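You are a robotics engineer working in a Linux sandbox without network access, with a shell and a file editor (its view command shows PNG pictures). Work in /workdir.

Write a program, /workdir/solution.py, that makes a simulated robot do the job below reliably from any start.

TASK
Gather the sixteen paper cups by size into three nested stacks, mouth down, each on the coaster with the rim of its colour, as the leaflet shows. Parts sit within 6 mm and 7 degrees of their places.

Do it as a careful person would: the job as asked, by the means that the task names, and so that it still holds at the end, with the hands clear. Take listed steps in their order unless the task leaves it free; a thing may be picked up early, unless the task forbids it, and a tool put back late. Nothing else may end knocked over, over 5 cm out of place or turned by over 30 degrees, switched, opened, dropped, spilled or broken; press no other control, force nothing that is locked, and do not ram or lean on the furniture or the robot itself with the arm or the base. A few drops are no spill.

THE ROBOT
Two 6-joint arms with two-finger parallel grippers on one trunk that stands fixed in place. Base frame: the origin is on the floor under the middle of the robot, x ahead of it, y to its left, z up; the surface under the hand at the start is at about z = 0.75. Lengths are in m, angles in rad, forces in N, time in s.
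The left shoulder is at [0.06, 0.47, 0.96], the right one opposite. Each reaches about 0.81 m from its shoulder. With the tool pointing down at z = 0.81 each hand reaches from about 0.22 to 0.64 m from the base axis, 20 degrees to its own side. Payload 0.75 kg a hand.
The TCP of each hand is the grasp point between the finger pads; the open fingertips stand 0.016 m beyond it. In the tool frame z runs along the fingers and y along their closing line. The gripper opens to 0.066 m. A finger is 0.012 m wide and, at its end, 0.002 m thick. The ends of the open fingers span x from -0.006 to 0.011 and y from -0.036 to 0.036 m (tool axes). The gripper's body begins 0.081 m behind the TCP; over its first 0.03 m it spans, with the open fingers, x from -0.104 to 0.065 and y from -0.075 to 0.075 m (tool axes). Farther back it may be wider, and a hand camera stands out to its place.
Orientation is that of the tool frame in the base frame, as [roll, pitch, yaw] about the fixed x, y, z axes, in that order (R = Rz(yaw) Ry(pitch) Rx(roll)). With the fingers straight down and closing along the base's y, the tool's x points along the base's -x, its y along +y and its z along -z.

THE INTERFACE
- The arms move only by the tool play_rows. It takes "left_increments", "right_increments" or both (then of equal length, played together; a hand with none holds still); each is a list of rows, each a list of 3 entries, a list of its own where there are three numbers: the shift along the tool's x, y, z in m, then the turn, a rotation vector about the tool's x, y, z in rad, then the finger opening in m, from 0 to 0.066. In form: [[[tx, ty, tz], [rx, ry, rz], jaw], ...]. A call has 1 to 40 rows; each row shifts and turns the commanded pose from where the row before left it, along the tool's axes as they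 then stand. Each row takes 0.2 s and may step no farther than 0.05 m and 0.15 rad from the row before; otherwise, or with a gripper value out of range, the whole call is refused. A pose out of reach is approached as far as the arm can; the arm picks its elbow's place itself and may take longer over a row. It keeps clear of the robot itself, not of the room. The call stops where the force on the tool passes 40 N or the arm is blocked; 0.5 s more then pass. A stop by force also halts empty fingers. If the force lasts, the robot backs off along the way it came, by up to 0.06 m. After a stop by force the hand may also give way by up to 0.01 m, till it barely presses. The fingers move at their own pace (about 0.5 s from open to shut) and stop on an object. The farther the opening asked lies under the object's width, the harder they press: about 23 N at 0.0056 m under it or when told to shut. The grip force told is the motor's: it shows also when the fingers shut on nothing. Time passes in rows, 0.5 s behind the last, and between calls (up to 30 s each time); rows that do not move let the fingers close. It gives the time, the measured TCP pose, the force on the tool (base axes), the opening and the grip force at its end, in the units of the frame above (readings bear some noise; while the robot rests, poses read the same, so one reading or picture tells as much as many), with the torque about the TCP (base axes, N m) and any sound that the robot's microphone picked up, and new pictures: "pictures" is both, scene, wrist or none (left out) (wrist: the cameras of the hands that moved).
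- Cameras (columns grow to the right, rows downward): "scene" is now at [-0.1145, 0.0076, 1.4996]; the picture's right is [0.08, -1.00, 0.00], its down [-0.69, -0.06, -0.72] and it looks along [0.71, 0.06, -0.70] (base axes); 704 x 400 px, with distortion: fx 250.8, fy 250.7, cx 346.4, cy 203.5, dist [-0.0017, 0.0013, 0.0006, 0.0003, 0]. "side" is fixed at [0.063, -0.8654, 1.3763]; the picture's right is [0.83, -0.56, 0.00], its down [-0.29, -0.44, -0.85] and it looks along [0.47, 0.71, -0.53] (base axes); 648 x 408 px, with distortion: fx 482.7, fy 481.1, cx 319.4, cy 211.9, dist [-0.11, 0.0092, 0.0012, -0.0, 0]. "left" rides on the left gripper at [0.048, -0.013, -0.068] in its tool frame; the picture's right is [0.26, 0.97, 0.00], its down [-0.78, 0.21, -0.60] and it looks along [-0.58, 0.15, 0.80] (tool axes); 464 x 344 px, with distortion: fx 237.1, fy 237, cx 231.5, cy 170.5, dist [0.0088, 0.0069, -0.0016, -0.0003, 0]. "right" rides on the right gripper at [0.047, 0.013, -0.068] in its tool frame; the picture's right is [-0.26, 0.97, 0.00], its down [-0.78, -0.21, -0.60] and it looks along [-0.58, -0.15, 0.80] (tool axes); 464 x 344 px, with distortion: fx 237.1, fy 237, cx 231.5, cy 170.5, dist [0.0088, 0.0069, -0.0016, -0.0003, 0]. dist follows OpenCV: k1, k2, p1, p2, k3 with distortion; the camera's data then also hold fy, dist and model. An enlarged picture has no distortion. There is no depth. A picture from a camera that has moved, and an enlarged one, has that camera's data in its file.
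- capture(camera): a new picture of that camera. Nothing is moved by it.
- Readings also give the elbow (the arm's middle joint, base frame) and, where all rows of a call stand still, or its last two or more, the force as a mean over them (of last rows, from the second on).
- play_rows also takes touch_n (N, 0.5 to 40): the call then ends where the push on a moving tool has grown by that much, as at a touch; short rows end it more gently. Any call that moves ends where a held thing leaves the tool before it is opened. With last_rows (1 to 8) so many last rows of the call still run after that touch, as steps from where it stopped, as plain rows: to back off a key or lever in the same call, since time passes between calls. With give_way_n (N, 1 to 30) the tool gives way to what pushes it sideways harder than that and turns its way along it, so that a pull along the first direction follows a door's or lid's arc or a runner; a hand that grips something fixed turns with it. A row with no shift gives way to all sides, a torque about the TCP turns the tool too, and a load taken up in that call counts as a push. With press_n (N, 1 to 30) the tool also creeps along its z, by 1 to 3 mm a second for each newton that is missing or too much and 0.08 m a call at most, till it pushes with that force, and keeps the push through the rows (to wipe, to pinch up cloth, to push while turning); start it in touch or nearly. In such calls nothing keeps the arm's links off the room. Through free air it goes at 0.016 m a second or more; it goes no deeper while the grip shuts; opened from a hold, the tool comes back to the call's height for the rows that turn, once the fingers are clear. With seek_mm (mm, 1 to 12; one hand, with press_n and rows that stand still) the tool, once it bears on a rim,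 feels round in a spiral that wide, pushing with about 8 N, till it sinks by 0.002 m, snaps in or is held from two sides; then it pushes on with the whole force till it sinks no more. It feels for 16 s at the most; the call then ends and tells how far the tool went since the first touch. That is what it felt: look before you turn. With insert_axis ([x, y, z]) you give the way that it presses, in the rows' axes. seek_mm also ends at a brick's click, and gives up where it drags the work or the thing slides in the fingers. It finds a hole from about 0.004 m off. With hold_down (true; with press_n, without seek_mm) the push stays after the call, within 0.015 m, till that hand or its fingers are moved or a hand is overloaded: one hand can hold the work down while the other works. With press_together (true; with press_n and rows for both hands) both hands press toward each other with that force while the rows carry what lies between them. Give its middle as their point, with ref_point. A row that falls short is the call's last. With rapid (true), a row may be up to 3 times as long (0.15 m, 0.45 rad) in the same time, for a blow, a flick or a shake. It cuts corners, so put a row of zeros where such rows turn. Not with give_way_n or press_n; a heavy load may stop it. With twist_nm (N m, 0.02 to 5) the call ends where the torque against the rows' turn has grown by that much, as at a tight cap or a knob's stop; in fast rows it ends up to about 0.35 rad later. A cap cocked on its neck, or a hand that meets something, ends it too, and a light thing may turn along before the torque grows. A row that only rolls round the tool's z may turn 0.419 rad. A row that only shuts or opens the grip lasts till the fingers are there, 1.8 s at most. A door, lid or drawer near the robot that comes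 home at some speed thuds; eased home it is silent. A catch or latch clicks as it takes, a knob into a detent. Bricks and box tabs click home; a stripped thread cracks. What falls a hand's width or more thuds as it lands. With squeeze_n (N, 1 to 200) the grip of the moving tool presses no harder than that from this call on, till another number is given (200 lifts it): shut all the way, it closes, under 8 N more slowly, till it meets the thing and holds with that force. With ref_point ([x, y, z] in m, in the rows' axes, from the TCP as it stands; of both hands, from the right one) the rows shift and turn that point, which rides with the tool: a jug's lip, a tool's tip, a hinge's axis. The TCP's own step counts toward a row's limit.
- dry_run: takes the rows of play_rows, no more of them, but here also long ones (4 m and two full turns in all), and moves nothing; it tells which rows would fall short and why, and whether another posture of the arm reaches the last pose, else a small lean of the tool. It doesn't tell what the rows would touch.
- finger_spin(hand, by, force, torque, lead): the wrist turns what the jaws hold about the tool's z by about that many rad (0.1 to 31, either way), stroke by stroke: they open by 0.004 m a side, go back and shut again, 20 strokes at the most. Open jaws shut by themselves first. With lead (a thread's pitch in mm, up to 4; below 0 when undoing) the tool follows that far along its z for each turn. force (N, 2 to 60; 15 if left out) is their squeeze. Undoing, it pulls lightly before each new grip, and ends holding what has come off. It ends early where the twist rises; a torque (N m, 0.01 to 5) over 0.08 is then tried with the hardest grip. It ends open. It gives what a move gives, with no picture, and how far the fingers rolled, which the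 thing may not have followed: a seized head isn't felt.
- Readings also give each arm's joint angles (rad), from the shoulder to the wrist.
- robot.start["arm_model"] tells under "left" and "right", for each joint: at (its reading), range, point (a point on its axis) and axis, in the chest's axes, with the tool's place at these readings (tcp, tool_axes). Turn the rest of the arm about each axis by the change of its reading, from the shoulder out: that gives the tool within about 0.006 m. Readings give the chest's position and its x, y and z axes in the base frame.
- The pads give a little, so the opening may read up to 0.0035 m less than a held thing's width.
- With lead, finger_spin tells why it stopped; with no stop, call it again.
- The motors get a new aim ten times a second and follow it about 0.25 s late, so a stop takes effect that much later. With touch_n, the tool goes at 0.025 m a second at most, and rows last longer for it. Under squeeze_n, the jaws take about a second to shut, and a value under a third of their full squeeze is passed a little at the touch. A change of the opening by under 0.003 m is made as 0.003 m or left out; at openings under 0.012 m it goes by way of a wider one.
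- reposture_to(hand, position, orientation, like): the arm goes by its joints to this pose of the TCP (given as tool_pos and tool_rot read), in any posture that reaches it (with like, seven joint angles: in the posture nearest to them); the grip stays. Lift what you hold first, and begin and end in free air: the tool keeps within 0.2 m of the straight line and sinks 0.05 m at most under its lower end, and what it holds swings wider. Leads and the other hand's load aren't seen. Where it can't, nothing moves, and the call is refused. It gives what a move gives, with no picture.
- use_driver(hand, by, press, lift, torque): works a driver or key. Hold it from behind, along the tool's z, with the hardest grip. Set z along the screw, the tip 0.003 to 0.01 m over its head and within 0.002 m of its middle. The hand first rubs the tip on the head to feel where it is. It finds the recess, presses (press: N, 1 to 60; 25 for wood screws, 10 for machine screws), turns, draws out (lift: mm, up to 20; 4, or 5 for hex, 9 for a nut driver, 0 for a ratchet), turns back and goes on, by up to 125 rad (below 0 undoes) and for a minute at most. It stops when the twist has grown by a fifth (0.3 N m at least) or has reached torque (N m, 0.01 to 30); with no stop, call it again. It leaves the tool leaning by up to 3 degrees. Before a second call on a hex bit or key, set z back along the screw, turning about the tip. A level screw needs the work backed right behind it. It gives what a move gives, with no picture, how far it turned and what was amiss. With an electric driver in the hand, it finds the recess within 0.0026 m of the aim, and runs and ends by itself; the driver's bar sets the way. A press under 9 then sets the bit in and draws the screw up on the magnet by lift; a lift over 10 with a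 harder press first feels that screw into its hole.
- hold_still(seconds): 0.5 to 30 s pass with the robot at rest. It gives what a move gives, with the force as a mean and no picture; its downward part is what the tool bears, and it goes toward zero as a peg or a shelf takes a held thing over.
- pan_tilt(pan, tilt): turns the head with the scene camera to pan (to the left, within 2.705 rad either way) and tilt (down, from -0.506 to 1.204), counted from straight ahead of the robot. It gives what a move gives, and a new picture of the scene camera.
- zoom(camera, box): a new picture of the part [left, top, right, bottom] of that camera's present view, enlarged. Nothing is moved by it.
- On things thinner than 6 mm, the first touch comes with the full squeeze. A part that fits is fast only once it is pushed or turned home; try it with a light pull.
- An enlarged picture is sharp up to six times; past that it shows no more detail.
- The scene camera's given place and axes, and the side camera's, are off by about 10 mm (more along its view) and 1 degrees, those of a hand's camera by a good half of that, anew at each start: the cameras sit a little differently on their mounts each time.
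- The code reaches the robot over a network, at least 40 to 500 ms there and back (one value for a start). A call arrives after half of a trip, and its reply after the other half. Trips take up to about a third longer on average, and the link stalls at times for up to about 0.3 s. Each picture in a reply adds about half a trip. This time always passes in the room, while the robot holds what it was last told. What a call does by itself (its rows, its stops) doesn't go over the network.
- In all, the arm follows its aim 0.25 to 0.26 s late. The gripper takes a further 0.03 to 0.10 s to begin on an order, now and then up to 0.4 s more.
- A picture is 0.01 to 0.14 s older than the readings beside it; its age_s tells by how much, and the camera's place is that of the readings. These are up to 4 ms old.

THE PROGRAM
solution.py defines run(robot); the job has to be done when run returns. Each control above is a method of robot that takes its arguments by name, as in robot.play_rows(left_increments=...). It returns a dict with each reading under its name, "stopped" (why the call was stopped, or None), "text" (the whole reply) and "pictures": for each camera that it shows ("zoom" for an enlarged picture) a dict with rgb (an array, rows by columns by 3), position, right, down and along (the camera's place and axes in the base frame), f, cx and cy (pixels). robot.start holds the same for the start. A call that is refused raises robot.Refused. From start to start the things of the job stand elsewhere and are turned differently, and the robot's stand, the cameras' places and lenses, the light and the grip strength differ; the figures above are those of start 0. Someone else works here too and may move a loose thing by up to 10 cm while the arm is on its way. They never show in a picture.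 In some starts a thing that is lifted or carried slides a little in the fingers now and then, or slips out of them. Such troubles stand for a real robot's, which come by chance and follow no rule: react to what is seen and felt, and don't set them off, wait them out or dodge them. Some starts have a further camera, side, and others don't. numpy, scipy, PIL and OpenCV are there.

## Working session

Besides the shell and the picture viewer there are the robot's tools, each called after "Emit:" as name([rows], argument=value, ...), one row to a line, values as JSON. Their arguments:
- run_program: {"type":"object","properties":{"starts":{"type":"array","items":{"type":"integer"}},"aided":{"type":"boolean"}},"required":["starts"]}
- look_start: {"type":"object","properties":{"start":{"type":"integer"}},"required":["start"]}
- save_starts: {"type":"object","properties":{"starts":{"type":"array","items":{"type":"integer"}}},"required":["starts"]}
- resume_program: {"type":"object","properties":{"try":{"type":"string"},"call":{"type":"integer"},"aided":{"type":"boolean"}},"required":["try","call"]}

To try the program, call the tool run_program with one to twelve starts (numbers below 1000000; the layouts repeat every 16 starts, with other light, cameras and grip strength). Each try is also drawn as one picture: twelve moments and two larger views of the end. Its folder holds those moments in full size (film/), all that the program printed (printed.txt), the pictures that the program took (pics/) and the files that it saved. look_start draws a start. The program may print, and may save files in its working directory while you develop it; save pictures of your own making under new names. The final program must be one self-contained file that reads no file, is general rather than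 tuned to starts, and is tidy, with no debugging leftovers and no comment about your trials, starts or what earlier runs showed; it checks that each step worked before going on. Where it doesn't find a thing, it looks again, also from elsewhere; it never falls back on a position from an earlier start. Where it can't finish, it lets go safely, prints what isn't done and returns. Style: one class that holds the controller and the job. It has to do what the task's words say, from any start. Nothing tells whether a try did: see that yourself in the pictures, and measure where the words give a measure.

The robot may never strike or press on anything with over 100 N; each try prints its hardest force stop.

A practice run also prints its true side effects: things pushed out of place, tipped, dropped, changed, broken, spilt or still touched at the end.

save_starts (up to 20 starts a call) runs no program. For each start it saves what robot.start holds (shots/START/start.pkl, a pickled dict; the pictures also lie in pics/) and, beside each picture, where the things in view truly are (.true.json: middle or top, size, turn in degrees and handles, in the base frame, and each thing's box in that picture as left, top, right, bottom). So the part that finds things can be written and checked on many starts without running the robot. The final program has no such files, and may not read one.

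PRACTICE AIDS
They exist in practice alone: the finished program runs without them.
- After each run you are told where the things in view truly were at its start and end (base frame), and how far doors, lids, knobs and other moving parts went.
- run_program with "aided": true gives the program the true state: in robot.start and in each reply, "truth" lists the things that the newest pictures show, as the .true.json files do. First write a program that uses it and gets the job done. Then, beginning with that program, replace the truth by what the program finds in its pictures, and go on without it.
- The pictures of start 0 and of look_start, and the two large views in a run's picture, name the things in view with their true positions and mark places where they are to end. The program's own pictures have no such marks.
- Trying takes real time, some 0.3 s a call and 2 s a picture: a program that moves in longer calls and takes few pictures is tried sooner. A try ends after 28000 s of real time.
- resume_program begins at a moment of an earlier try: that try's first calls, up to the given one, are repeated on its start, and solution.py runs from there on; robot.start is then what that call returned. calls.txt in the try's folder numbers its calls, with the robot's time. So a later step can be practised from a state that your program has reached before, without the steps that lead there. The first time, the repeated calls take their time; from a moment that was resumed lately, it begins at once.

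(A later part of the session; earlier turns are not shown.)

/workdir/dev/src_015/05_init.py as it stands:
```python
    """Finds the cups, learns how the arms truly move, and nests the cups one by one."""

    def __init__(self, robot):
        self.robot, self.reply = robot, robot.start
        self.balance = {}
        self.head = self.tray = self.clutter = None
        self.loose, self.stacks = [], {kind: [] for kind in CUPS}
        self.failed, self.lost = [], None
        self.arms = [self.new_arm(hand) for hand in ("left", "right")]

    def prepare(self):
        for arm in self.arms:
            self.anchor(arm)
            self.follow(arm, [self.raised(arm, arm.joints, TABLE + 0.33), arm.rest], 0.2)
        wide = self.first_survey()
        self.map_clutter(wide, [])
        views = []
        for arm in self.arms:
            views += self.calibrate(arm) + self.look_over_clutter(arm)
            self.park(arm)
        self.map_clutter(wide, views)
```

```bash
cd /workdir; ls; wc -l src/*.py; cat src/00_head.py src/05_init.py src/10_pictures.py
```

```text
dev
pics
runs
shots
solution.py
src
start0
   162 src/00_head.py
     8 src/05_init.py
   229 src/10_pictures.py
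   316 src/20_find.py
   200 src/30_arm.py
   132 src/40_room.py
   366 src/50_survey.py
   168 src/60_plan.py
   276 src/70_handle.py
  1857 total
"""Gathers sixteen paper cups by size into three nested stacks on their coasters."""
from itertools import product
from types import SimpleNamespace as Data

import cv2
import numpy as np
from scipy import ndimage
from scipy.spatial.transform import Rotation

UP = np.array([0.0, 0.0, 1.0])
TABLE = 0.75
AREA = np.array([[0.24, 0.78], [-0.62, 0.52]])

# Cups: radius of the closed end, radius of the wall at the mouth, height, radius of the
# rolled lip's middle line and of its roll, and the rise of each cup that is nested on.
CUPS = {
    "white": Data(count=6, end=0.0281, wall=0.0367, height=0.0912, lip=0.038, roll=0.0015, rise=0.008),
    "brown": Data(count=5, end=0.0251, wall=0.0324, height=0.0772, lip=0.0341, roll=0.0015, rise=0.008),
    "teal": Data(count=5, end=0.0226, wall=0.0276, height=0.0588, lip=0.0297, roll=0.0015, rise=0.008),
}
STATES = ("down", "up", "side")
WHITE_EDGE, ANY_EDGE = "rim", "any"

# The tray: half its length and width, its thickness, the height of the coasters' rims and of
# their cork, and for each coaster its place along the tray and the radii of its rim.
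TRAY = Data(length=0.15, width=0.052, top=0.006, rim=0.012, cork=0.008)
COASTERS = {
    "white": Data(along=0.096, inner=0.0422, outer=0.0472),
    "brown": Data(along=-0.004, inner=0.0382, outer=0.0432),
    "teal": Data(along=-0.1, inner=0.0341, outer=0.0387),
}

# The hand as balls (x, y, z, radius) in the tool frame; a finger's y counts from its inner face.
OPEN = 0.066
FINGER = np.array([[0, 0.002, 0.013, 0.003], [0, 0.004, 0.004, 0.005]]
                  + [[side * x, y, z, r] for side in (-1, 1) for x, y, z, r in (
                      (0.005, 0.007, -0.008, 0.006), (0.01, 0.011, -0.022, 0.008), (0.015, 0.015, -0.037, 0.01),
                      (0.017, 0.017, -0.052, 0.012), (0.01, 0.017, -0.068, 0.012))])
PALM = np.array([[x, y, -0.091, 0.019] for x in (-0.02, 0.01) for y in (-0.062, -0.03, 0, 0.03, 0.062)]
                + [[0.052, y, -0.077, 0.017] for y in (-0.011, 0.011)]
                + [[-0.087, 0, -0.118, 0.034], [-0.05, 0, -0.125, 0.022], [-0.01, 0, -0.125, 0.033],
                   [0, 0, -0.16, 0.033], [0, 0, -0.2, 0.04]])

# Grasps: the fingers close across a cup's axis, lean against it by an angle and end some way beyond it.
# Those that end less far beyond it, or lie nearer to the mouth, reach farther at some more risk.
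# They may come from any side of a standing cup, but have to close nearly level on a lying one.
GRASPS = np.array([(lean, beyond, mouthward * (abs(lean) > 1.5), risk) for lean in np.radians(np.arange(-150, 151, 15))
                   for beyond, mouthward, risk in ((0.014, 0, 0), (0.007, 0, 0.3), (0.003, 0.016, 4))
                   if risk == 0 or abs(lean) > 0.7])
STANDING_SPINS = np.radians(np.arange(0, 360, 15))
LYING_SPINS = np.radians([flip + tilt for flip in (0, 180) for tilt in range(-40, 41, 8)])
TIP = 0.016  # how far the fingertips stand beyond the TCP
APPROACH = 0.05  # length of the straight way to a grasp
LIFT = 0.05  # height of the straight way up from it
SQUEEZE = 4  # grip force that a paper cup bears
NUDGE = 0.0015  # how far a cup may be aimed off its stack, towards the coaster's middle
MOVE = 1.5  # risk that is put on each stop on the way to a stack
STEPS = 24  # most steps in one go at a stack
HEAD_POSES = ((-0.08, 0.88), (0.1, 0.8), (-0.25, 0.95))

# What is not known of an arm, as spreads: where it stands (shift, turn), how its camera sits
# (shift, turn), and for each joint its offset, its give under load and its play.
ARM_DOUBT = np.array([0.02, 0.02, 0.01, 0.005, 0.005, 0.02] + [0.005] * 3 + [0.008] * 3
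                     + [0.015] * 3 + [0.035] * 3 + [1e-5, 0.01, 0.01, 0.004, 0.004, 1e-5] + [0.0007] * 6)
ARM_USUAL = np.r_[np.zeros(21), 0.004, 0.004, 0, np.full(6, -0.001)]


def turn(vector):
    """Rotation matrix of a rotation vector."""
    return Rotation.from_rotvec(vector).as_matrix()


def turn_of(matrix):
    """Rotation vector of a rotation matrix."""
    return Rotation.from_matrix(matrix).as_rotvec()


def about(axis, angle):
    """Rotation matrices about a coordinate axis (0, 1 or 2), for one angle or many."""
    angle = np.asarray(angle, float)
    i, j = (axis + 1) % 3, (axis + 2) % 3
    matrix = np.zeros(angle.shape + (3, 3))
    matrix[..., axis, axis] = 1
    matrix[..., i, i] = matrix[..., j, j] = np.cos(angle)
    matrix[..., j, i] = np.sin(angle)
    matrix[..., i, j] = -np.sin(angle)
    return matrix


def frame(rotation, position):
    """4 x 4 poses from rotations and positions."""
    pose = np.zeros(np.broadcast_shapes(np.shape(rotation)[:-2], np.shape(position)[:-1]) + (4, 4))
    pose[..., :3, :3], pose[..., :3, 3], pose[..., 3, 3] = rotation, position, 1
    return pose


def nudge(step):
    """Pose of a small shift (first three numbers) and turn (last three)."""
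    return frame(turn(step[3:6]), step[:3])


def carry(pose, points):
    """Points taken from a pose's own frame to the outer one."""
    return points @ np.swapaxes(pose[..., :3, :3], -1, -2) + (pose[..., None, :3, 3] if pose.ndim > 2 else pose[:3, 3])


def moved(pose, shift):
    """Poses shifted in the outer frame."""
    pose = pose.copy()
    pose[..., :3, 3] += shift
    return pose


def gap(pose, other):
    """The shift and the turn, in the outer frame, from one pose to another."""
    return np.concatenate([other[..., :3, 3] - pose[..., :3, 3],
                           turn_of(other[..., :3, :3] @ np.swapaxes(pose[..., :3, :3], -1, -2))], -1)


def dot(a, b):
    return np.einsum("...i,...i->...", a, b)


def length(a):
    return np.sqrt(dot(a, a))


def unit(a):
    return a / np.maximum(length(a), 1e-12)[..., None]


def ramp(x, low, high):
    """0 at low, 1 at high, straight between."""
    return np.clip((x - low) / (high - low), 0, 1)


def fit(residuals, start, prior, rounds=2):
    """Least squares with a Gaussian prior around zero."""
    x = np.array(start, float)
    for _ in range(rounds):
        r = residuals(x)
        jacobian = np.stack([residuals(x + step) - r for step in np.eye(len(x)) * 1e-6], 1) / 1e-6
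        x -= np.linalg.solve(jacobian.T @ jacobian + np.diag(prior ** -2), jacobian.T @ r + x / prior ** 2)
    return x


def twist(points, slope, pivot):
    """How errors with the given slopes change with a shift and a turn about the pivot."""
    return np.c_[slope, np.cross(points - pivot, slope)]


def robust_step(jacobian, error, weight, scale, so_far, prior):
    """The step that best cancels the errors, with outliers discounted, and its covariance."""
    step, stiffness = np.zeros(len(so_far)), np.asarray(prior, float) ** -2
    for width in (2 * scale, scale, scale):
        trust = weight / (1 + ((error + jacobian @ step) / width) ** 2)
        spread = np.linalg.inv(jacobian.T @ (jacobian * trust[:, None]) + np.diag(stiffness))
        step = -spread @ (jacobian.T @ (trust * error) + stiffness * so_far)
    return step, spread


class CupStacker:

    def __init__(self, robot):
        self.robot, self.reply = robot, robot.start
        self.balance = {}
        self.head = self.tray = self.clutter = None
        self.loose, self.stacks = [], {kind: [] for kind in CUPS}
        self.failed, self.lost = [], None
        self.arms = [self.new_arm(hand) for hand in ("left", "right")]
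    # ---------------------------------------------------------------- pictures

    def develop(self, name, picture):
        """A picture with its camera and with maps of how much each pixel is of each colour."""
        rgb = cv2.GaussianBlur(picture["rgb"].astype(np.float32), (0, 0), 0.7)
        axes = np.array([picture["right"], picture["down"], picture["along"]], float).T
        pose = frame(Rotation.from_matrix(axes).as_matrix(), np.array(picture["position"], float))
        view = Data(name=name, rgb=rgb, pose=pose, told=pose, size=np.array(rgb.shape[1::-1]),
                    f=np.array([picture["f"], picture.get("fy", picture["f"])], float),
                    centre=np.array([picture["cx"], picture["cy"]], float),
                    dist=np.array(picture.get("dist", np.zeros(5)), float))
        if name not in self.balance:
            self.balance[name] = self.table_balance(view)
        rgb *= self.balance[name]
        red, green, blue = np.moveaxis(np.log(rgb + 8), 2, 0)
        warm, yellow = red - green, green - blue
        bright = rgb.max(2)
        lit = ramp(bright, 35, 55)
        colour = view.colour = {
            "white": ramp(yellow + 0.3 * warm, 0.23, 0.15) * ramp(warm, -0.3, -0.15) * ramp(bright, 45, 70),
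            "brown": ramp(warm, 0.13, 0.2) * ramp(yellow, 0.15, 0.27) * lit,
            "teal": ramp(warm, -0.2, -0.4) * ramp(bright, 20, 35),
            "table": ramp(yellow, 0.15, 0.21) * ramp(yellow, 0.6, 0.5) * ramp(abs(warm - 0.07), 0.12, 0.07) * lit,
        }
        colour["dark"] = ramp(bright, 62, 48) * (1 - colour["teal"]) * ramp(warm + yellow, 0.6, 0.45)
        for kind in CUPS:
            colour["not " + kind] = np.maximum(colour["table"], 0.7 * (1 - colour[kind]))
        black = colour["dark"] > 0.5 if name == "scene" else bright < 20
        black = cv2.morphologyEx(black.astype(np.float32), cv2.MORPH_OPEN, np.ones((7, 7)))
        view.covered = cv2.dilate(black, np.ones((7, 7)))
        return view

    def table_balance(self, view):
        """Gains that take a camera's colour cast out, from the commonest colour on the table close to the robot."""
        ground = np.moveaxis(np.mgrid[0.28:0.58:0.004, -0.3:0.3:0.004, TABLE:TABLE + 1], 0, -1).reshape(-1, 3)
        red, green, blue = np.log(self.sample(view.rgb, self.project(view, ground)) + 8).T
        casts = np.c_[0.08 + green - red, 0 * green, green - blue - 0.28][green > 4]
        if len(casts) < 100:
            return np.ones(3, np.float32)
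        alike = length(casts[::20, None] - casts) < 0.05
        likely = alike.sum(1) * np.exp(-(length(casts[::20]) / 0.3) ** 2)
        return np.exp(np.median(casts[alike[likely.argmax()]], 0), dtype=np.float32)

    @staticmethod
    def lit_table(view):
        """Mask of what is surely the bare table top: large, bright patches of just its colour."""
        red, green, blue = np.moveaxis(np.log(cv2.blur(view.rgb, (3, 3)) + 8), 2, 0)
        beige = (abs(green - blue - 0.32) < 0.11) & (abs(red - green - 0.07) < 0.08) & (red > 4.2) & (view.covered < 0.5)
        if beige.any():
            beige &= green > np.percentile(green[beige], 70) - 0.2
        patches, _ = ndimage.label(cv2.morphologyEx(beige.astype(np.uint8), cv2.MORPH_OPEN, np.ones((5, 5))))
        return ((np.bincount(patches.ravel())[patches] > 500) & (patches > 0)).astype(np.float32)

    @staticmethod
    def project(view, points, pose=None):
        """Pixels of points; those behind the camera land far outside."""
        pose = view.pose if pose is None else pose
        local = (points - pose[:3, 3]) @ pose[:3, :3]
        flat = np.clip(local[..., :2] / np.maximum(local[..., 2:], 1e-4), -3, 3)
        if view.dist.any():
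            k1, k2, p1, p2 = view.dist[:4]
            x, y, r2 = flat[..., 0], flat[..., 1], np.minimum(dot(flat, flat), 2)
            skew = np.stack([2 * p1 * x * y + p2 * (r2 + 2 * x * x), p1 * (r2 + 2 * y * y) + 2 * p2 * x * y], -1)
            flat = flat * (1 + k1 * r2 + k2 * r2 * r2)[..., None] + skew
        return flat * view.f + view.centre

    @staticmethod
    def sample(image, pixels):
        """Values of an image between its pixels; zero outside."""
        flat = pixels.reshape(-1, 2).astype(np.float32)
        grid = np.concatenate([flat, np.zeros((512 - len(flat) % 512, 2), np.float32)]).reshape(-1, 512, 2)
        values = cv2.remap(image, grid, None, cv2.INTER_LINEAR)
        return values.reshape((-1,) + image.shape[2:])[:len(flat)].reshape(pixels.shape[:-1] + image.shape[2:])

    @staticmethod
    def inside(view, pixels, margin=2):
        return ((pixels >= margin) & (pixels <= view.size - 1 - margin)).all(-1)

    # ---------------------------------------------------------------- the shape of a cup

    @staticmethod
    def facing(size, end, axis, eye):
        """Two radial directions of cups, the first towards the eye, and half the angle of wall in sight."""
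        sight = eye - end
        along = dot(sight, axis)
        radial = sight - along[..., None] * axis + 1e-7
        slope = (size.wall - size.end) / size.height
        half = np.arccos(np.clip((size.end + slope * along) / length(radial), -1, 1))
        first = unit(radial)
        return first, np.cross(axis, first), half, along

    @staticmethod
    def hidden(points, eye, cup, margin):
        """Which points a cup, grown by the margin, hides from the eye."""
        size = CUPS[cup.kind]
        slope = (size.wall - size.end) / size.height
        start, way = points - cup.end, eye - points
        s0, ds = dot(start, cup.axis), dot(way, cup.axis)
        ds = np.where(abs(ds) < 1e-9, 1e-9, ds)
        ends = np.stack([(-margin - s0) / ds, (size.height + margin - s0) / ds])
        low, high = np.maximum(ends.min(0), 0), np.minimum(ends.max(0), 1)
        r0, dr = size.end + margin + slope * s0, slope * ds
        a = dot(way, way) - ds * ds - dr * dr
        b = dot(start, way) - s0 * ds - r0 * dr
        c = dot(start, start) - s0 * s0 - r0 * r0
        t = np.stack([low, high, np.clip(-b / np.where(abs(a) < 1e-12, 1e-12, a), low, high)])
        return (low < high) & ((a * t * t + 2 * b * t + c).min(0) < 0)

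    def outline(self, cup, eye, count=40):
        """Points on the edges of a cup that the eye sees, their outward directions and the colour within."""
        size = CUPS[cup.kind]
        first, second, half, along = self.facing(size, cup.end, cup.axis, eye)
        angle = (np.arange(count) + 0.5) * 2 * np.pi / count - np.pi
        radial = np.outer(np.cos(angle), first) + np.outer(np.sin(angle), second)
        tangent = np.cross(cup.axis, radial)
        parts = []

        def across(points, tangents, outward):
            normal = unit(np.cross(tangents, points - eye))
            return normal * np.sign(dot(normal, outward))[:, None]

        points = cup.end + size.end * radial
        if along < -0.004:
            parts.append((points, across(points, tangent, radial), WHITE_EDGE if cup.axis[2] < -0.7 else ANY_EDGE))
        else:
            seen = abs(angle) < half - 0.15
            parts.append((points[seen], across(points, tangent, -cup.axis)[seen], cup.kind))
        points = cup.end + (size.height - size.roll) * cup.axis + size.lip * radial
        normal = across(points, tangent, radial)
        points = points + size.roll * normal
        seen = ~self.hidden(points, eye, cup, -0.0002)
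        parts.append((points[seen], normal[seen], WHITE_EDGE))
        if 0.25 < half < np.pi - 0.25:
            broadside = length(np.cross(cup.axis, unit(eye - cup.end)))
            share = np.linspace(0.08, 0.88, int(count / 3 * min(1, 1.4 * broadside)) + 1)[:, None]
            for side in (-1, 1):
                radial = np.cos(half) * first + side * np.sin(half) * second
                way = size.height * cup.axis + (size.wall - size.end) * radial
                points = cup.end + size.end * radial + share * way
                if along > size.height:
                    passing = points + (eye - points) * (1 - share) * size.height / (along - share * size.height)
                    points = points[length(passing - cup.end - size.height * cup.axis) > size.lip + 1.5 * size.roll]
                parts.append((points, across(points, way, radial), cup.kind))
        return self.joined(parts)

    @staticmethod
    def joined(parts):
        return Data(points=np.concatenate([part[0] for part in parts]),
                    normals=np.concatenate([part[1] for part in parts]),
                    colours=np.concatenate([np.full(len(part[0]), part[2], "U5") for part in parts]))

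    def in_sight(self, view, points, others):
        """Which points lie in the picture, behind neither another cup nor a dark part of the robot."""
        pixels = self.project(view, points)
        seen = self.inside(view, pixels, 3)
        seen &= self.sample(view.covered, pixels) < 0.5
        if seen.any():
            eye, middle = view.pose[:3, 3], points.mean(0)
            way = unit(middle - eye)
            reach = length(points - middle).max() + 0.065
            for other in others:
                if other.kind != "tray" and length(np.cross(other.end + other.axis * CUPS[other.kind].height / 2 - eye, way)) < reach:
                    seen &= ~self.hidden(points, eye, other, 0.002)
        return seen

    # ---------------------------------------------------------------- edges

    def edge_strength(self, view, edge, reach):
        """For each outline point, how well each place along its normal looks like that edge."""
        pixels = self.project(view, edge.points)
        normals = unit(edge.normals @ view.pose[:3, :2])
        offsets = np.arange(-reach - 2, reach + 2.01, 0.5)
        line = pixels[:, None] + offsets[:, None] * normals[:, None]
        sideways = normals[:, None, ::-1] * [1, -1]
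        rgb = sum(self.sample(view.rgb, line + step * sideways) for step in (-1.5, 0, 1.5)) / 3
        inner, outer = rgb[:, 2:-6], rgb[:, 6:-2]
        level = np.maximum(inner.max(2), outer.max(2))
        level = cv2.dilate(level, np.ones((1, 9))) + 20
        whiteness = np.minimum(rgb[..., 0], rgb[..., 2]) - 0.5 * np.maximum(rgb[..., 0], rgb[..., 1])
        strength = np.maximum(whiteness[:, 2:-6] - whiteness[:, 6:-2], 0) / level
        step = inner - outer
        change = np.sqrt(0.1 * step.mean(2) ** 2 + 0.5 * (step[..., 0] - step[..., 1]) ** 2
                         + (step[..., 1] - step[..., 2]) ** 2) / level
        grey = self.sample(view.colour["white"], line)
        strength = np.maximum(strength, 0.6 * change * (grey[:, :-8] - grey[:, 8:]))
        strength[edge.colours == ANY_EDGE] = change[edge.colours == ANY_EDGE]
        for colour in set(edge.colours) & set(CUPS):
            rows = edge.colours == colour
            strength[rows] = change[rows] * (0.2 + 0.8 * self.sample(view.colour[colour], line[rows, :-8]))
        return pixels, normals, offsets[4:-4], strength

    def match(self, view, edge, reach):
        """Finds the edge nearest to each outline point: its error in pixels, the error's slope, a weight."""
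        pixels, normals, offsets, strength = self.edge_strength(view, edge, reach + 0.5)
        middle = strength[:, 1:-1]
        peaks = (middle >= strength[:, :-2]) & (middle > strength[:, 2:])
        worth = peaks * middle / (middle + 0.08) * np.exp(-0.5 * (offsets[1:-1] / reach) ** 2)
        best, rows = worth.argmax(1) + 1, np.arange(len(pixels))
        before, peak, after = (strength[rows, best + i] for i in (-1, 0, 1))
        shift = offsets[best] + 0.25 * np.clip((after - before) / (2 * peak - before - after + 1e-9), -1, 1)
        return Data(points=edge.points, error=-shift, slope=self.edge_slope(view, edge),
                    weight=(worth.max(1) > 0) * ramp(peak, 0.012, 0.04))

    def edge_slope(self, view, edge):
        """How many pixels each outline point goes along its normal for a metre along x, y and z."""
        change = self.project(view, edge.points + 1e-5 * np.eye(3)[:, None]) - self.project(view, edge.points)
        return dot(change, unit(edge.normals @ view.pose[:3, :2])).T / 1e-5

    def votes(self, view, edge, shifts):
        """Share of an outline that lies on edges, for each set of shifts (pixels) of its points along their normals."""
        _, _, offsets, strength = self.edge_strength(view, edge, min(np.ceil(abs(shifts).max()) + 1, 70))
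        worth = cv2.dilate(strength / (strength + 0.05), np.ones((1, 3)))
        columns = np.clip(np.round(2 * (shifts - offsets[0])).astype(int), 0, len(offsets) - 1)
        return worth[np.arange(len(worth)), columns].mean(-1)

    def visible(self, view, thing, others=(), count=40):
        """The part of a cup's or the tray's outline that a view shows, and which share of the whole that is."""
        eye = view.pose[:3, 3]
        if thing.kind == "tray":
            edge = self.tray_outline(thing, eye, others)
        elif thing.state == "held":
            squash = np.eye(3) + (thing.squash - 1) * np.outer(thing.tool[:3, 1], thing.tool[:3, 1])
            edge = self.outline(thing, thing.end + np.linalg.solve(squash, eye - thing.end), count)
            edge.points = thing.end + (edge.points - thing.end) @ squash
        else:
            edge = self.outline(thing, eye, count)
        seen = self.in_sight(view, edge.points, [other for other in others if other is not thing])
        return Data(points=edge.points[seen], normals=edge.normals[seen], colours=edge.colours[seen],
                    share=seen.sum() / max(len(seen), 1))
```

```bash
cd /workdir; cat src/20_find.py src/30_arm.py
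```

```text
    # ---------------------------------------------------------------- finding cups

    @staticmethod
    def resting(kind, state, place, yaw=0.0, floor=TABLE):
        """Closed end and axis (towards the mouth) of cups whose middle is over the given places."""
        size = CUPS[kind]
        place, yaw = np.asarray(place, float), np.asarray(yaw, float)
        if state == "side":
            lean = np.arctan((size.lip - size.end) / (size.height - size.roll)) + size.roll / size.height
            axis = np.stack([np.cos(yaw) * np.cos(lean), np.sin(yaw) * np.cos(lean), np.sin(lean) + 0 * yaw], -1)
            height = size.end * np.cos(lean)
        else:
            axis = UP * (1 if state == "up" else -1) + 0 * yaw[..., None]
            height = 0 if state == "up" else size.height
        flat = place - axis[..., :2] * size.height / 2
        return np.concatenate([flat, np.full(flat.shape[:-1] + (1,), floor + height)], -1), axis

    def new_cup(self, kind, state, place, yaw=0.0, floor=TABLE):
        end, axis = self.resting(kind, state, place, yaw, floor)
        return Data(kind=kind, state=state, place=np.array(place, float), yaw=float(yaw), floor=floor,
                    end=end, axis=axis, score=0.0, loose=True, doubted=False, measured=False)

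    def probes(self, kind, end, axis, eye):
        """Points on the walls of cups, on the ends in sight and just around them, and how much each tells."""
        size = CUPS[kind]
        first, second, half, along = self.facing(size, end, axis, eye)

        def ring(angle, height, radius):
            return (end[:, None] + height[..., None] * axis[:, None] + radius[..., None]
                    * (np.cos(angle)[..., None] * first[:, None] + np.sin(angle)[..., None] * second[:, None]))

        def radius(share):
            return size.end + share * (size.wall - size.end)

        share, across = (grid.ravel() for grid in np.meshgrid([0.1, 0.35, 0.6, 0.82], [-0.7, -0.3, 0, 0.3, 0.7]))
        wall = ring(across * half[:, None], share * size.height, radius(share))
        mouth = (along > size.height / 2)[:, None]
        disc = ring(np.arange(8) * np.pi / 4, mouth * size.height, 0.75 * radius(mouth))
        share, side = (grid.ravel() for grid in np.meshgrid([0.1, 0.45, 0.8], [-1, 1]))
        arc = np.linspace(-0.8, 0.8, 5)
        near, far = arc * half[:, None], np.pi + arc * (np.pi - half[:, None])
        halo = np.concatenate([
            ring(side * half[:, None], share * size.height, radius(share) + 0.006),
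            ring(np.where(mouth, near, far), np.full(5, -0.004), np.full(5, size.end + 0.005)),
            ring(np.where(mouth, far, near), np.full(5, size.height + 0.003), np.full(5, size.lip + 0.006))], 1)
        disc_weight = ramp(abs(along - size.height / 2) / length(eye - end), 0.1, 0.3) * ramp(abs(axis[:, 2]), -0.1, 1)
        return ((kind, wall, ramp(half, 0.2, 0.7)), ("white", disc, 0.7 * disc_weight), ("not " + kind, halo, 0.85))

    def colour_score(self, view, kind, end, axis, others=None):
        """How well cups match the colours: their own on the wall, white at the ends, neither around them."""
        score = 1.0
        for colour, points, weight in self.probes(kind, end, axis, view.pose[:3, 3]):
            values = self.sample(view.colour[colour], self.project(view, points))
            if others is None:
                mean = values.mean(1)
            else:
                seen = self.in_sight(view, points[0], others)
                mean = (values[:, seen].sum(1) + 0.6) / (seen.sum() + 1)
            score = score * (1 - weight * (1 - mean))
        return score

    def aim(self, view, cups, doubt):
        """Turns a view by up to about doubt (rad), so that the cups' colours come to lie where they are seen."""
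        eye, groups = view.pose[:3, 3], {}
        for cup in cups:
            for colour, points, weight in self.probes(cup.kind, cup.end[None], cup.axis[None], eye):
                points = points[0][self.inside(view, self.project(view, points[0]), -30)]
                for other in cups:
                    if other is not cup:
                        points = points[~self.hidden(points, eye, other, 0.002)]
                groups.setdefault(colour, []).append(np.c_[points, np.full(len(points), np.mean(weight))])
        groups = {colour: np.concatenate(parts) for colour, parts in groups.items()}
        if sum(map(len, groups.values())) < 20:
            return
        maps = {colour: cv2.blur((view.colour[colour] - 0.5) * (1 - view.colour["dark"]), (5, 5)) for colour in groups}
        for span, steps in ((doubt, 11), (doubt / 4, 7)):
            ticks = np.linspace(-span, span, steps)
            tries = np.stack(np.meshgrid(ticks, ticks, ticks[1::2]), -1).reshape(-1, 3)
            turns = turn(tries)
            score = -3 * dot(tries, tries) / doubt ** 2
            for colour, points in groups.items():
                if len(points):
                    local = (points[:, :3] - eye) @ view.pose[:3, :3] @ turns
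                    score += self.sample(maps[colour], self.project(view, local, np.eye(4))) @ points[:, 3]
            view.pose = view.pose @ frame(turns[score.argmax()], np.zeros(3))

    @staticmethod
    def freedom(thing):
        """A pivot and five ways in which a thing may be off: two likely shifts, a third shift and two turns."""
        if thing.state == "held":
            x, y, z = thing.tool[:3, :3].T
            pivot, shifts, turns = thing.tool[:3, 3] + TIP / 2 * z, [x, z, y], [y, unit(np.cross(y, thing.axis))]
        else:
            level = np.array([-np.sin(thing.yaw), np.cos(thing.yaw), 0])
            pivot, shifts = np.r_[thing.place, thing.floor], np.eye(3)
            turns = [UP if thing.state == "side" else np.cross(level, UP), level]
        return pivot, np.c_[np.vstack([np.transpose(shifts), np.zeros((3, 3))]), np.vstack([np.zeros((3, 2)), np.transpose(turns)])]

    def shifted(self, thing, step):
        """A cup or the tray, moved by so much of each of its five freedoms."""
        new = Data(**vars(thing))
        if thing.state != "held":
            new.place, new.floor = thing.place + step[:2], thing.floor + step[2]
            new.yaw = thing.yaw + step[3] * (thing.state == "side")
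        if thing.kind != "tray":
            pivot, ways = self.freedom(thing)
            change = nudge(ways @ step)
            new.end, new.axis = pivot + carry(change, thing.end - pivot), change[:3, :3] @ thing.axis
        return new

    def propped(self, thing):
        """Whether a thing is a loose cup so near the tray that it may rest on it."""
        return thing.loose and self.tray and self.tray_distance(np.r_[thing.place, TABLE]) < 0.03

    def on_table(self, thing, spread):
        """Spreads of the five freedoms of a resting thing."""
        tilt = 0.1 if self.propped(thing) else 1e-5
        return [spread, spread, 0.05 * tilt, 15 * spread if thing.state == "side" else tilt, tilt]

    def slopes(self, thing, points, slope):
        pivot, ways = self.freedom(thing)
        return twist(points, slope, pivot) @ ways

    def snap(self, view, thing, others, span):
        """A cup or the tray, moved by up to span to where most of its outline lies on edges."""
        edge = self.visible(view, thing, others)
        if len(edge.points) < 8:
            return thing
        ticks = np.linspace(-1, 1, 25)
        turns = ticks[::2] if thing.state in ("side", "held") else [0]
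        steps = np.stack(np.meshgrid(ticks, ticks, [0], turns, [0]), -1).reshape(-1, 5)
        penalty, steps = 0.02 * dot(steps, steps), steps * span * [1, 1, 0, 13, 0]
        score = self.votes(view, edge, steps @ self.slopes(thing, edge.points, self.edge_slope(view, edge)).T)
        return self.shifted(thing, steps[(score - penalty).argmax()])

    def settle(self, views, thing, others=(), reaches=(4, 3, 2, 2), prior=None, play=1e-6):
        """A cup or the tray, moved to where its outline lies on the edges; the last view may shift by about play."""
        others = [other for other in others if other is not thing]
        total, prior = np.zeros(8), (prior or self.on_table(thing, 0.02)) + [play] * 3
        for reach in reaches:
            edges = [(view, self.visible(view, thing, others)) for view in views]
            found = [(self.match(view, edge, reach), view is views[-1]) for view, edge in edges if len(edge.points) > 5]
            if not found:
                break
            slopes = np.vstack([np.c_[self.slopes(thing, part.points, part.slope), -part.slope * last] for part, last in found])
            error, weight = np.hstack([(part.error, part.weight) for part, _ in found])
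            step, _ = robust_step(slopes, error, weight, 0.3 * reach, total, prior)
            thing, total = self.shifted(thing, step[:5]), total + step
            views[-1].pose = moved(views[-1].pose, step[5:])
        return thing

    def adjust(self, views, things, camera_prior, loose, reaches):
        """Moves views (all together) and things until the outlines fit; gives the things and the views' spread."""
        pivot = np.r_[np.mean([thing.place for thing in things], 0), TABLE]
        if views[0].name != "scene":
            pivot = views[0].pose[:3, 3]
        prior = np.concatenate([camera_prior] + [self.on_table(thing, loose) for thing in things])
        total, spread = np.zeros(len(prior)), np.diag(prior ** 2)
        for reach in reaches:
            rows, errors, weights = [], [], []
            for view in views:
                for i, thing in enumerate(things):
                    edge = self.visible(view, thing, things)
                    if len(edge.points) > 5:
                        found = self.match(view, edge, reach)
                        row = np.zeros((len(found.error), len(prior)))
                        row[:, :6] = -twist(found.points, found.slope, pivot)
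                        row[:, 6 + 5 * i:11 + 5 * i] = self.slopes(thing, found.points, found.slope)
                        rows.append(row)
                        errors.append(found.error)
                        weights.append(found.weight)
            if not rows:
                break
            step, spread = robust_step(np.concatenate(rows), np.concatenate(errors), np.concatenate(weights),
                                       0.3 * reach, total, prior)
            total += step
            for view in views:
                view.pose = frame(np.eye(3), pivot) @ nudge(step) @ frame(np.eye(3), -pivot) @ view.pose
            things = [self.shifted(thing, step[6 + 5 * i:11 + 5 * i]) for i, thing in enumerate(things)]
        return things, spread[:6, :6]

    def support(self, view, cup, others=()):
        """Share of the outline in sight that lies on an edge, and how much of the outline is in sight."""
        edge = self.visible(view, cup, others)
        if len(edge.points) < 8:
            return 0.0, 0.0
        found = self.match(view, edge, 2.5)
        scale = max(1.0, 0.0007 * view.f[0] / length(edge.points[0] - view.pose[:3, 3]))
        return float(np.mean(found.weight * ramp(abs(found.error), 1.6 * scale, 0.8 * scale))), edge.share

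    def judge(self, view, cup, others=()):
        """Scores a cup from 0 to 1 by its edges and colours."""
        others = [other for other in others if other is not cup]
        edges, cup.share = self.support(view, cup, others)
        colours = self.colour_score(view, cup.kind, cup.end[None], cup.axis[None], others)[0]
        cup.score = edges * np.sqrt(colours)
        return cup.score

    def candidates(self, view, kind, states, known, area):
        """Rough places of cups of one kind, best first."""
        (x0, x1), (y0, y1) = area
        grid = np.stack(np.meshgrid(np.arange(x0, x1, 0.005), np.arange(y0, y1, 0.005)), -1).reshape(-1, 2)
        middles = np.c_[grid, np.full(len(grid), TABLE + CUPS[kind].height * 0.42)]
        near = cv2.blur(view.colour[kind], (15, 15))
        grid = grid[self.sample(near, self.project(view, middles)) > (0.6 if kind == "white" else 0.12)]
        for cup in known:
            grid = grid[length(grid - cup.place) > 0.04]
        rough = []
        for state in states:
            places, yaws = grid, [0.0]
            if state == "side":
                places, yaws = grid[np.round((grid - [x0, y0]) / 0.005).sum(1) % 2 == 0], np.arange(24) * np.pi / 12
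            if not len(places):
                continue
            scores = np.array([self.colour_score(view, kind, *self.resting(kind, state, places, np.full(len(places), yaw)))
                               for yaw in yaws])
            for _ in range(14):
                turn_index, index = np.unravel_index(scores.argmax(), scores.shape)
                if scores[turn_index, index] < 0.36:
                    break
                cup = self.new_cup(kind, state, places[index], yaws[turn_index])
                cup.score = scores[turn_index, index]
                rough.append(cup)
                alike = np.cos(np.array(yaws) - cup.yaw) > 0.6
                scores[np.ix_(alike, length(places - cup.place) < 0.03)] = 0
        return sorted(rough, key=lambda cup: -cup.score)

    @staticmethod
    def clash(cup, other):
        """Whether two cups would take up the same room."""
        def balls(one):
            size, share = CUPS[one.kind], np.array([0.25, 0.5, 0.75])
            return one.end + np.outer(share * size.height, one.axis), size.end + share * (size.wall - size.end)

        (a, ra), (b, rb) = balls(cup), balls(other)
        return (length(a[:, None] - b) < 0.85 * (ra[:, None] + rb)).any()

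    def detect(self, view, known, missing, states, area, least):
        """Further cups in a view, beside the known ones; missing tells how many there may be of each kind."""
        found, missing = [], dict(missing)
        pool = [self.settle([view], self.snap(view, cup, known, 0.018), known, (3, 2, 2)) for kind in CUPS if missing[kind] > 0
                for cup in self.candidates(view, kind, states, known, area)]
        stale = pool
        while pool:
            for cup in stale:
                self.judge(view, cup, known + found)
            best = max(pool, key=lambda cup: cup.score * ramp(cup.share, 0.1, 0.5))
            if best.score * ramp(best.share, 0.1, 0.5) < least:
                break
            pool = [cup for cup in pool if cup is not best]
            if missing[best.kind] <= 0 or any(self.clash(best, cup) for cup in known + found):
                stale = []
                continue
            found.append(best)
            missing[best.kind] -= 1
            pool = [cup for cup in pool if not self.clash(cup, best)]
            stale = [cup for cup in pool if length(cup.place - best.place) < 0.16]
        return found

    # ---------------------------------------------------------------- the tray

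    @staticmethod
    def coaster(tray, kind):
        """Place of a coaster's middle."""
        return tray.place + COASTERS[kind].along * np.array([np.cos(tray.yaw), np.sin(tray.yaw)])

    def tray_outline(self, tray, eye, cups):
        """Edges of the board and of the free coasters' rims that stand out against what lies behind them."""
        pose = frame(about(2, tray.yaw), np.r_[tray.place, tray.floor])
        eye, parts = carry(np.linalg.inv(pose), eye), []

        def add(points, outward, colour):
            normal = unit(np.cross(np.cross(UP, outward), points - eye))
            normal *= np.sign(dot(normal, outward))[:, None]
            parts.append((carry(pose, points), normal @ pose[:3, :3].T, colour))

        half = np.array([TRAY.length, TRAY.width, 0])
        for outward in np.array([[1.0, 0, 0], [-1, 0, 0], [0, 1, 0], [0, -1, 0]]):
            run = np.cross(UP, outward) * half
            points = outward * half + np.outer(np.linspace(-0.9, 0.9, int(length(run) / 0.006)), run)
            points[:, 2] = 0 if dot(eye - outward * half, outward) > 0 else TRAY.top
            add(points, np.tile(outward, (len(points), 1)), "brown")
        angle = np.arange(48) * np.pi / 24
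        radial = np.c_[np.cos(angle), np.sin(angle), 0 * angle]
        for kind, ring in COASTERS.items():
            if any(length(cup.end[:2] - self.coaster(tray, kind)) < 0.03 for cup in cups if cup.kind != "tray"):
                continue
            for radius, side in ((ring.outer, 1), (ring.inner, -1)):
                points = [ring.along, 0, TRAY.rim] + radius * radial
                seen = dot(unit(eye - points), side * radial) < 0.1
                if seen.any() and (side > 0 or kind != "brown"):
                    add(points[seen], side * radial[seen], WHITE_EDGE if kind == "white" else kind)
        return self.joined(parts)

    def search_tray(self, view, area, yaws):
        """Rough place of the tray, from its colours as seen from above."""
        (x0, x1), (y0, y1) = area
        pitch, half = 0.003, 60
        x, y = np.meshgrid(np.arange(x0 - half * pitch, x1 + half * pitch, pitch),
                           np.arange(y0 - half * pitch, y1 + half * pitch, pitch), indexing="ij")
        pixels = self.project(view, np.stack([x, y, np.full_like(x, TABLE + TRAY.top)], -1))
        maps = np.stack([self.sample(view.colour[name], pixels) for name in ("brown", "table", "white", "teal")], -1)
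        u, v = (np.mgrid[-half:half + 1, -half:half + 1] * pitch)
        best = (-np.inf, None, None)
        for yaw in yaws:
            a, b = u * np.cos(yaw) + v * np.sin(yaw), v * np.cos(yaw) - u * np.sin(yaw)
            beyond = np.maximum(abs(a) - TRAY.length, abs(b) - TRAY.width)
            board, border = 1.0 * (beyond < 0), 1.0 * ((beyond > 0) & (beyond < 0.018))
            rings = [3.0 * (abs(np.hypot(a - COASTERS[kind].along, b) - COASTERS[kind].outer + 0.002) < 0.005)
                     for kind in ("white", "teal")]
            pattern = np.stack([board - 2 * border, 0.5 * border - board] + rings, -1).astype(np.float32)
            _, score, _, (column, row) = cv2.minMaxLoc(cv2.matchTemplate(maps, pattern, cv2.TM_CCORR))
            if score > best[0]:
                best = (score, np.array([x0 + row * pitch, y0 + column * pitch]), yaw)
        return Data(kind="tray", state="side", place=best[1], yaw=best[2], floor=TABLE, loose=False, doubted=False)

    # ---------------------------------------------------------------- the arms' geometry

    def new_arm(self, hand):
        """An arm's measures from the robot's model. Its joints are counted as those of the right arm."""
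        start = self.robot.start
        model = start["arm_model"][hand]
        points, at = np.array(model["point"]), np.array(model["at"])
        sign = np.sign(model["axis"][0][2])
        flip, used = np.array([sign, 1, 1, sign, 1, sign]), [0, 1, 3, 4, 5, 6]
        limits = np.sort(np.array(model["range"])[used] * flip[:, None], 1)
        upper = points[3] - points[1]
        outward = about(2, sign * at[0])[:, 0]
        arm = Data(name=hand, sign=sign, flip=flip, used=used, low=limits[:, 0], high=limits[:, 1],
                   shoulder=points[1] + start["chest position"], upper=length(upper),
                   bend=np.arctan2(dot(upper, outward), upper[2]) - at[1], fore=length(points[5] - points[3]),
                   hand=length(model["tcp"] - points[5]), errors=ARM_USUAL.copy(), shots=[], agreeing=0,
                   way=np.zeros(6), jaw=OPEN, held=None, escape=None, command=None)
        arm.joints = np.array(start[hand + "_joint angles"])[used] * flip
        arm.mount = np.linalg.inv(self.forward(arm, arm.joints)) @ self.develop(hand, start["pictures"][hand]).told
        arm.rest = self.inverse(arm, self.pointing(arm.shoulder + [0.14, -0.05 * sign, 0.16], -0.2 * sign, 0.3))[0]
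        return arm

    @staticmethod
    def pointing(position, heading, tilt, roll=0.0):
        """Tool pose with the fingers tilted from straight down towards a heading."""
        return frame(about(2, heading) @ about(1, np.pi - tilt) @ about(2, roll), position)

    @staticmethod
    def links(arm, q):
        """Elbow, wrist and tool pose at the joint angles q."""
        base = about(2, q[..., 0])
        elbow = arm.shoulder + arm.upper * (base @ about(1, q[..., 1] + arm.bend))[..., 2]
        fore = base @ about(1, q[..., 1] + q[..., 2])
        wrist = elbow + arm.fore * fore[..., 2]
        tool = fore @ about(2, q[..., 3]) @ about(1, q[..., 4]) @ about(2, q[..., 5])
        return elbow, wrist, frame(tool, wrist + arm.hand * tool[..., 2])

    def forward(self, arm, q):
        return self.links(arm, q)[2]

    @staticmethod
    def inverse(arm, pose):
        """Joint angles for tool poses, and whether the wrist gets there."""
        wrist = pose[..., :3, 3] - arm.hand * pose[..., :3, 2] - arm.shoulder
        far = np.minimum(length(wrist), arm.upper + arm.fore - 1e-4)
        heading = np.arctan2(wrist[..., 1], wrist[..., 0])
        slope = np.arctan2(length(wrist[..., :2]), wrist[..., 2])
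        first = np.arccos(np.clip((arm.upper ** 2 + far ** 2 - arm.fore ** 2) / (2 * arm.upper * far), -1, 1))
        second = np.arccos(np.clip((arm.fore ** 2 + far ** 2 - arm.upper ** 2) / (2 * arm.fore * far), -1, 1))
        rest = np.swapaxes(about(2, heading) @ about(1, slope + second), -1, -2) @ pose[..., :3, :3]
        q = np.stack([heading, slope - first - arm.bend, first + second + arm.bend,
                      np.arctan2(rest[..., 1, 2], rest[..., 0, 2]), np.arccos(np.clip(rest[..., 2, 2], -1, 1)),
                      np.arctan2(rest[..., 2, 1], -rest[..., 2, 0])], -1)
        return q, length(wrist) <= far

    @staticmethod
    def loads(arm, q):
        """Gravity's pull on each joint, in parts of the most it can be."""
        fore = about(1, q[..., 1] + q[..., 2])
        rolled = fore @ about(2, q[..., 3])
        pull = np.cross((rolled @ about(1, q[..., 4]))[..., 2], -UP)
        elbow = 0.8 * fore[..., 0, 2] + 0.2 * pull[..., 1]
        none = 0 * elbow
        return np.stack([none, 0.5 * np.sin(q[..., 1] + arm.bend) + 0.5 * elbow, elbow,
                         dot(pull, fore[..., 2]), dot(pull, rolled[..., 1]), none], -1)

    def slack(self, arm, q, way, errors):
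        """How far each joint truly is from its reading."""
        return errors[12:18] + errors[18:24] * self.loads(arm, q) + errors[24:30] * way

    @staticmethod
    def stand(arm, errors):
        """Where the arm's own frame lies in the frame of the table."""
        return frame(np.eye(3), arm.shoulder) @ nudge(errors[:6]) @ frame(np.eye(3), -arm.shoulder)

    def true_pose(self, arm, q=None):
        """Where the tool truly is at joint readings (left out: the present ones)."""
        q, way = (arm.joints, arm.way) if q is None else (q, 0)
        return self.stand(arm, arm.errors) @ self.forward(arm, q + self.slack(arm, q, way, arm.errors))

    def joints_for(self, arm, pose):
        """Joint readings that truly put the tool at poses, and how far (rad) each is from any limit."""
        q, reached = self.inverse(arm, np.linalg.inv(self.stand(arm, arm.errors)) @ pose)
        q = q - self.slack(arm, q, 0, arm.errors)
        low = np.maximum(arm.low, [-9, -9, arm.bend + 0.14, -9, 0.15, -9])
        return q, np.where(reached, np.minimum(q - low, arm.high - 0.03 - q).min(-1), -1)

    @staticmethod
    def camera_on_hand(arm, errors):
        return nudge(errors[6:12]) @ arm.mount

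    def learn(self, arm):
        """Fits the arm's errors to the places that its camera was seen to be in, and counts those that agree."""
        q, way, seen, sharp = (np.array([getattr(shot, key) for shot in arm.shots])
                               for key in ("joints", "way", "pose", "sharp"))

        def misfits(change):
            errors = ARM_USUAL + change
            tools = self.stand(arm, errors) @ self.forward(arm, q + self.slack(arm, q, way, errors))
            return np.einsum("nij,nj->ni", sharp, gap(seen, tools @ self.camera_on_hand(arm, errors)))

        change, trust = np.zeros(len(ARM_DOUBT)), np.ones((len(q), 1))
        for _ in range(4):
            change = fit(lambda values: (trust * misfits(values)).ravel(), change, ARM_DOUBT)
            trust = 1 / np.hypot(1, length(misfits(change)) / 5)[:, None]
        arm.errors, arm.agreeing = ARM_USUAL + change, (trust > 0.7).sum()

    # ---------------------------------------------------------------- moving the arms

    def take(self, reply):
        """Keeps a reply's readings."""
        self.reply = reply
        for arm in self.arms:
            joints = np.array(reply[arm.name + "_joint angles"])[arm.used] * arm.flip
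            arm.way = np.clip(arm.way + (joints - arm.joints) * (abs(joints - arm.joints) > 0.0015) / 0.002, -1, 1)
            arm.joints = joints
        return reply

    def lead(self, arm, q, way):
        """By how much each joint's aim must differ from its reading to move it the given way against friction."""
        load = self.loads(arm, q)
        middle = np.array([0, -0.006, 0, 0, -0.001, 0]) + np.array([0, -0.0225, -0.0045, -0.009, 0, 0]) * load
        width = np.array([0.0028, 0, 0.003, 0.003, 0.004, 0.003]) + np.array([0, 0.0225, 0.006, 0, 0, 0]) * abs(load)
        return middle + way * width

    def anchor(self, arm):
        """Makes the commanded pose a known one again, in free air."""
        aim = arm.joints + self.lead(arm, arm.joints, 0)
        pose = self.forward(arm, aim)
        self.take(self.robot.reposture_to(hand=arm.name, position=pose[:3, 3].tolist(),
                                          orientation=Rotation.from_matrix(pose[:3, :3]).as_euler("xyz").tolist()))
        arm.command = aim

    def send(self, arm, aims, **options):
        """Plays one row for each of the joint aims, or more where a step is too long for one."""
        q = [arm.command]
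        for aim in aims:
            step = gap(self.forward(arm, q[-1]), self.forward(arm, aim))
            parts = int(max(length(step[:3]) / 0.045, length(step[3:]) / 0.135, abs(aim - q[-1]).max() / 0.2)) + 1
            q += list(np.linspace(q[-1], aim, parts + 1)[1:])
        poses = self.forward(arm, np.array(q))
        steps = np.linalg.inv(poses[:-1]) @ poses[1:]
        rows = [[step[:3, 3].tolist(), turn_of(step[:3, :3]).tolist(), float(arm.jaw)] for step in steps]
        for first in range(0, len(rows), 40):
            reply = self.take(self.robot.play_rows(**{arm.name + "_increments": rows[first:first + 40]}, **options))
            arm.command = q[min(first + 40, len(rows))]
            if reply["stopped"]:
                arm.command = None
                raise RuntimeError(f"the {arm.name} arm was stopped: {reply['stopped']}")

    def follow(self, arm, path, speed, **options):
        """Goes through joint readings at a speed in m/s, setting out and arriving gently."""
        path = np.vstack([arm.joints, path])
        steps = gap(self.forward(arm, path[:-1]), self.forward(arm, path[1:]))
        spans = np.maximum.reduce([length(steps[:, :3]), 0.3 * length(steps[:, 3:]), 0.2 * abs(np.diff(path, axis=0)).max(1)])
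        along = np.r_[0, np.cumsum(spans + 1e-9)]
        count = int(along[-1] / (0.2 * speed)) + 3
        pace = np.minimum(1, np.minimum(np.arange(count) + 1, count - np.arange(count)) / 3)
        marks = np.r_[0, np.cumsum(pace)] / pace.sum() * along[-1]
        q = np.stack([np.interp(marks, along, column) for column in path.T], 1)
        ahead = q[np.minimum(np.arange(count) + 3, count)] - q[np.clip(np.arange(count), 0, max(count - 3, 0))]
        way = np.clip(ahead / 0.003, -1, 1)
        aims = q[1:] + self.lead(arm, q[1:], way)
        self.send(arm, np.vstack([q[0] + self.lead(arm, q[0], way[0]), aims]), **options)

    def line(self, arm, start, goal):
        """Joint readings along the straight way between two tool poses."""
        step = gap(start, goal)
        shares = np.linspace(0, 1, int(length(step[:3]) / 0.01 + length(step[3:]) / 0.1) + 2)[1:, None]
        q, room = self.joints_for(arm, frame(turn(shares * step[3:]) @ start[:3, :3], start[:3, 3] + shares * step[:3]))
        if room.min() < -0.06 or abs(np.diff(np.vstack([self.joints_for(arm, start)[0], q]), axis=0)).max() > 0.6:
            raise RuntimeError(f"the {arm.name} arm cannot go straight there")
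        return q

    def slide(self, arm, goal, speed=0.05, **options):
        self.follow(arm, self.line(arm, self.true_pose(arm), goal), speed, **options)

    def trim(self, arm, goal, within=(0.001, 0.001, 0.0015), tries=4):
        """Works off what friction left of the way to a pose; gives the shift that is still missing."""
        for _ in range(tries):
            missing = gap(self.true_pose(arm), goal)
            if (abs(missing[:3]) < within).all() and length(missing[3:]) < 0.015:
                break
            error = self.joints_for(arm, goal)[0] - arm.errors[24:30] * arm.way - arm.joints
            way = np.sign(error) * (abs(error) > [0.0008, 0.0012, 0.0015, 0.003, 0.003, 0.006])
            offset, edge = arm.command - arm.joints, self.lead(arm, arm.joints, 0.8 * way)
            edge = np.where(way * (offset - edge) > 0, offset, edge)
            aim = np.where(way != 0, arm.joints + edge + error, arm.command)
            self.send(arm, [(arm.command + aim) / 2, aim, aim])
        return gap(self.true_pose(arm), goal)[:3]

    def grip(self, arm, jaw, **options):
        """Sets the fingers with the arm at rest."""
        arm.jaw = jaw
        self.send(arm, [arm.command], **options)

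    def width(self, arm):
        """How far a hand's fingers are apart."""
        return self.reply[arm.name + "_gripper_width"]
```

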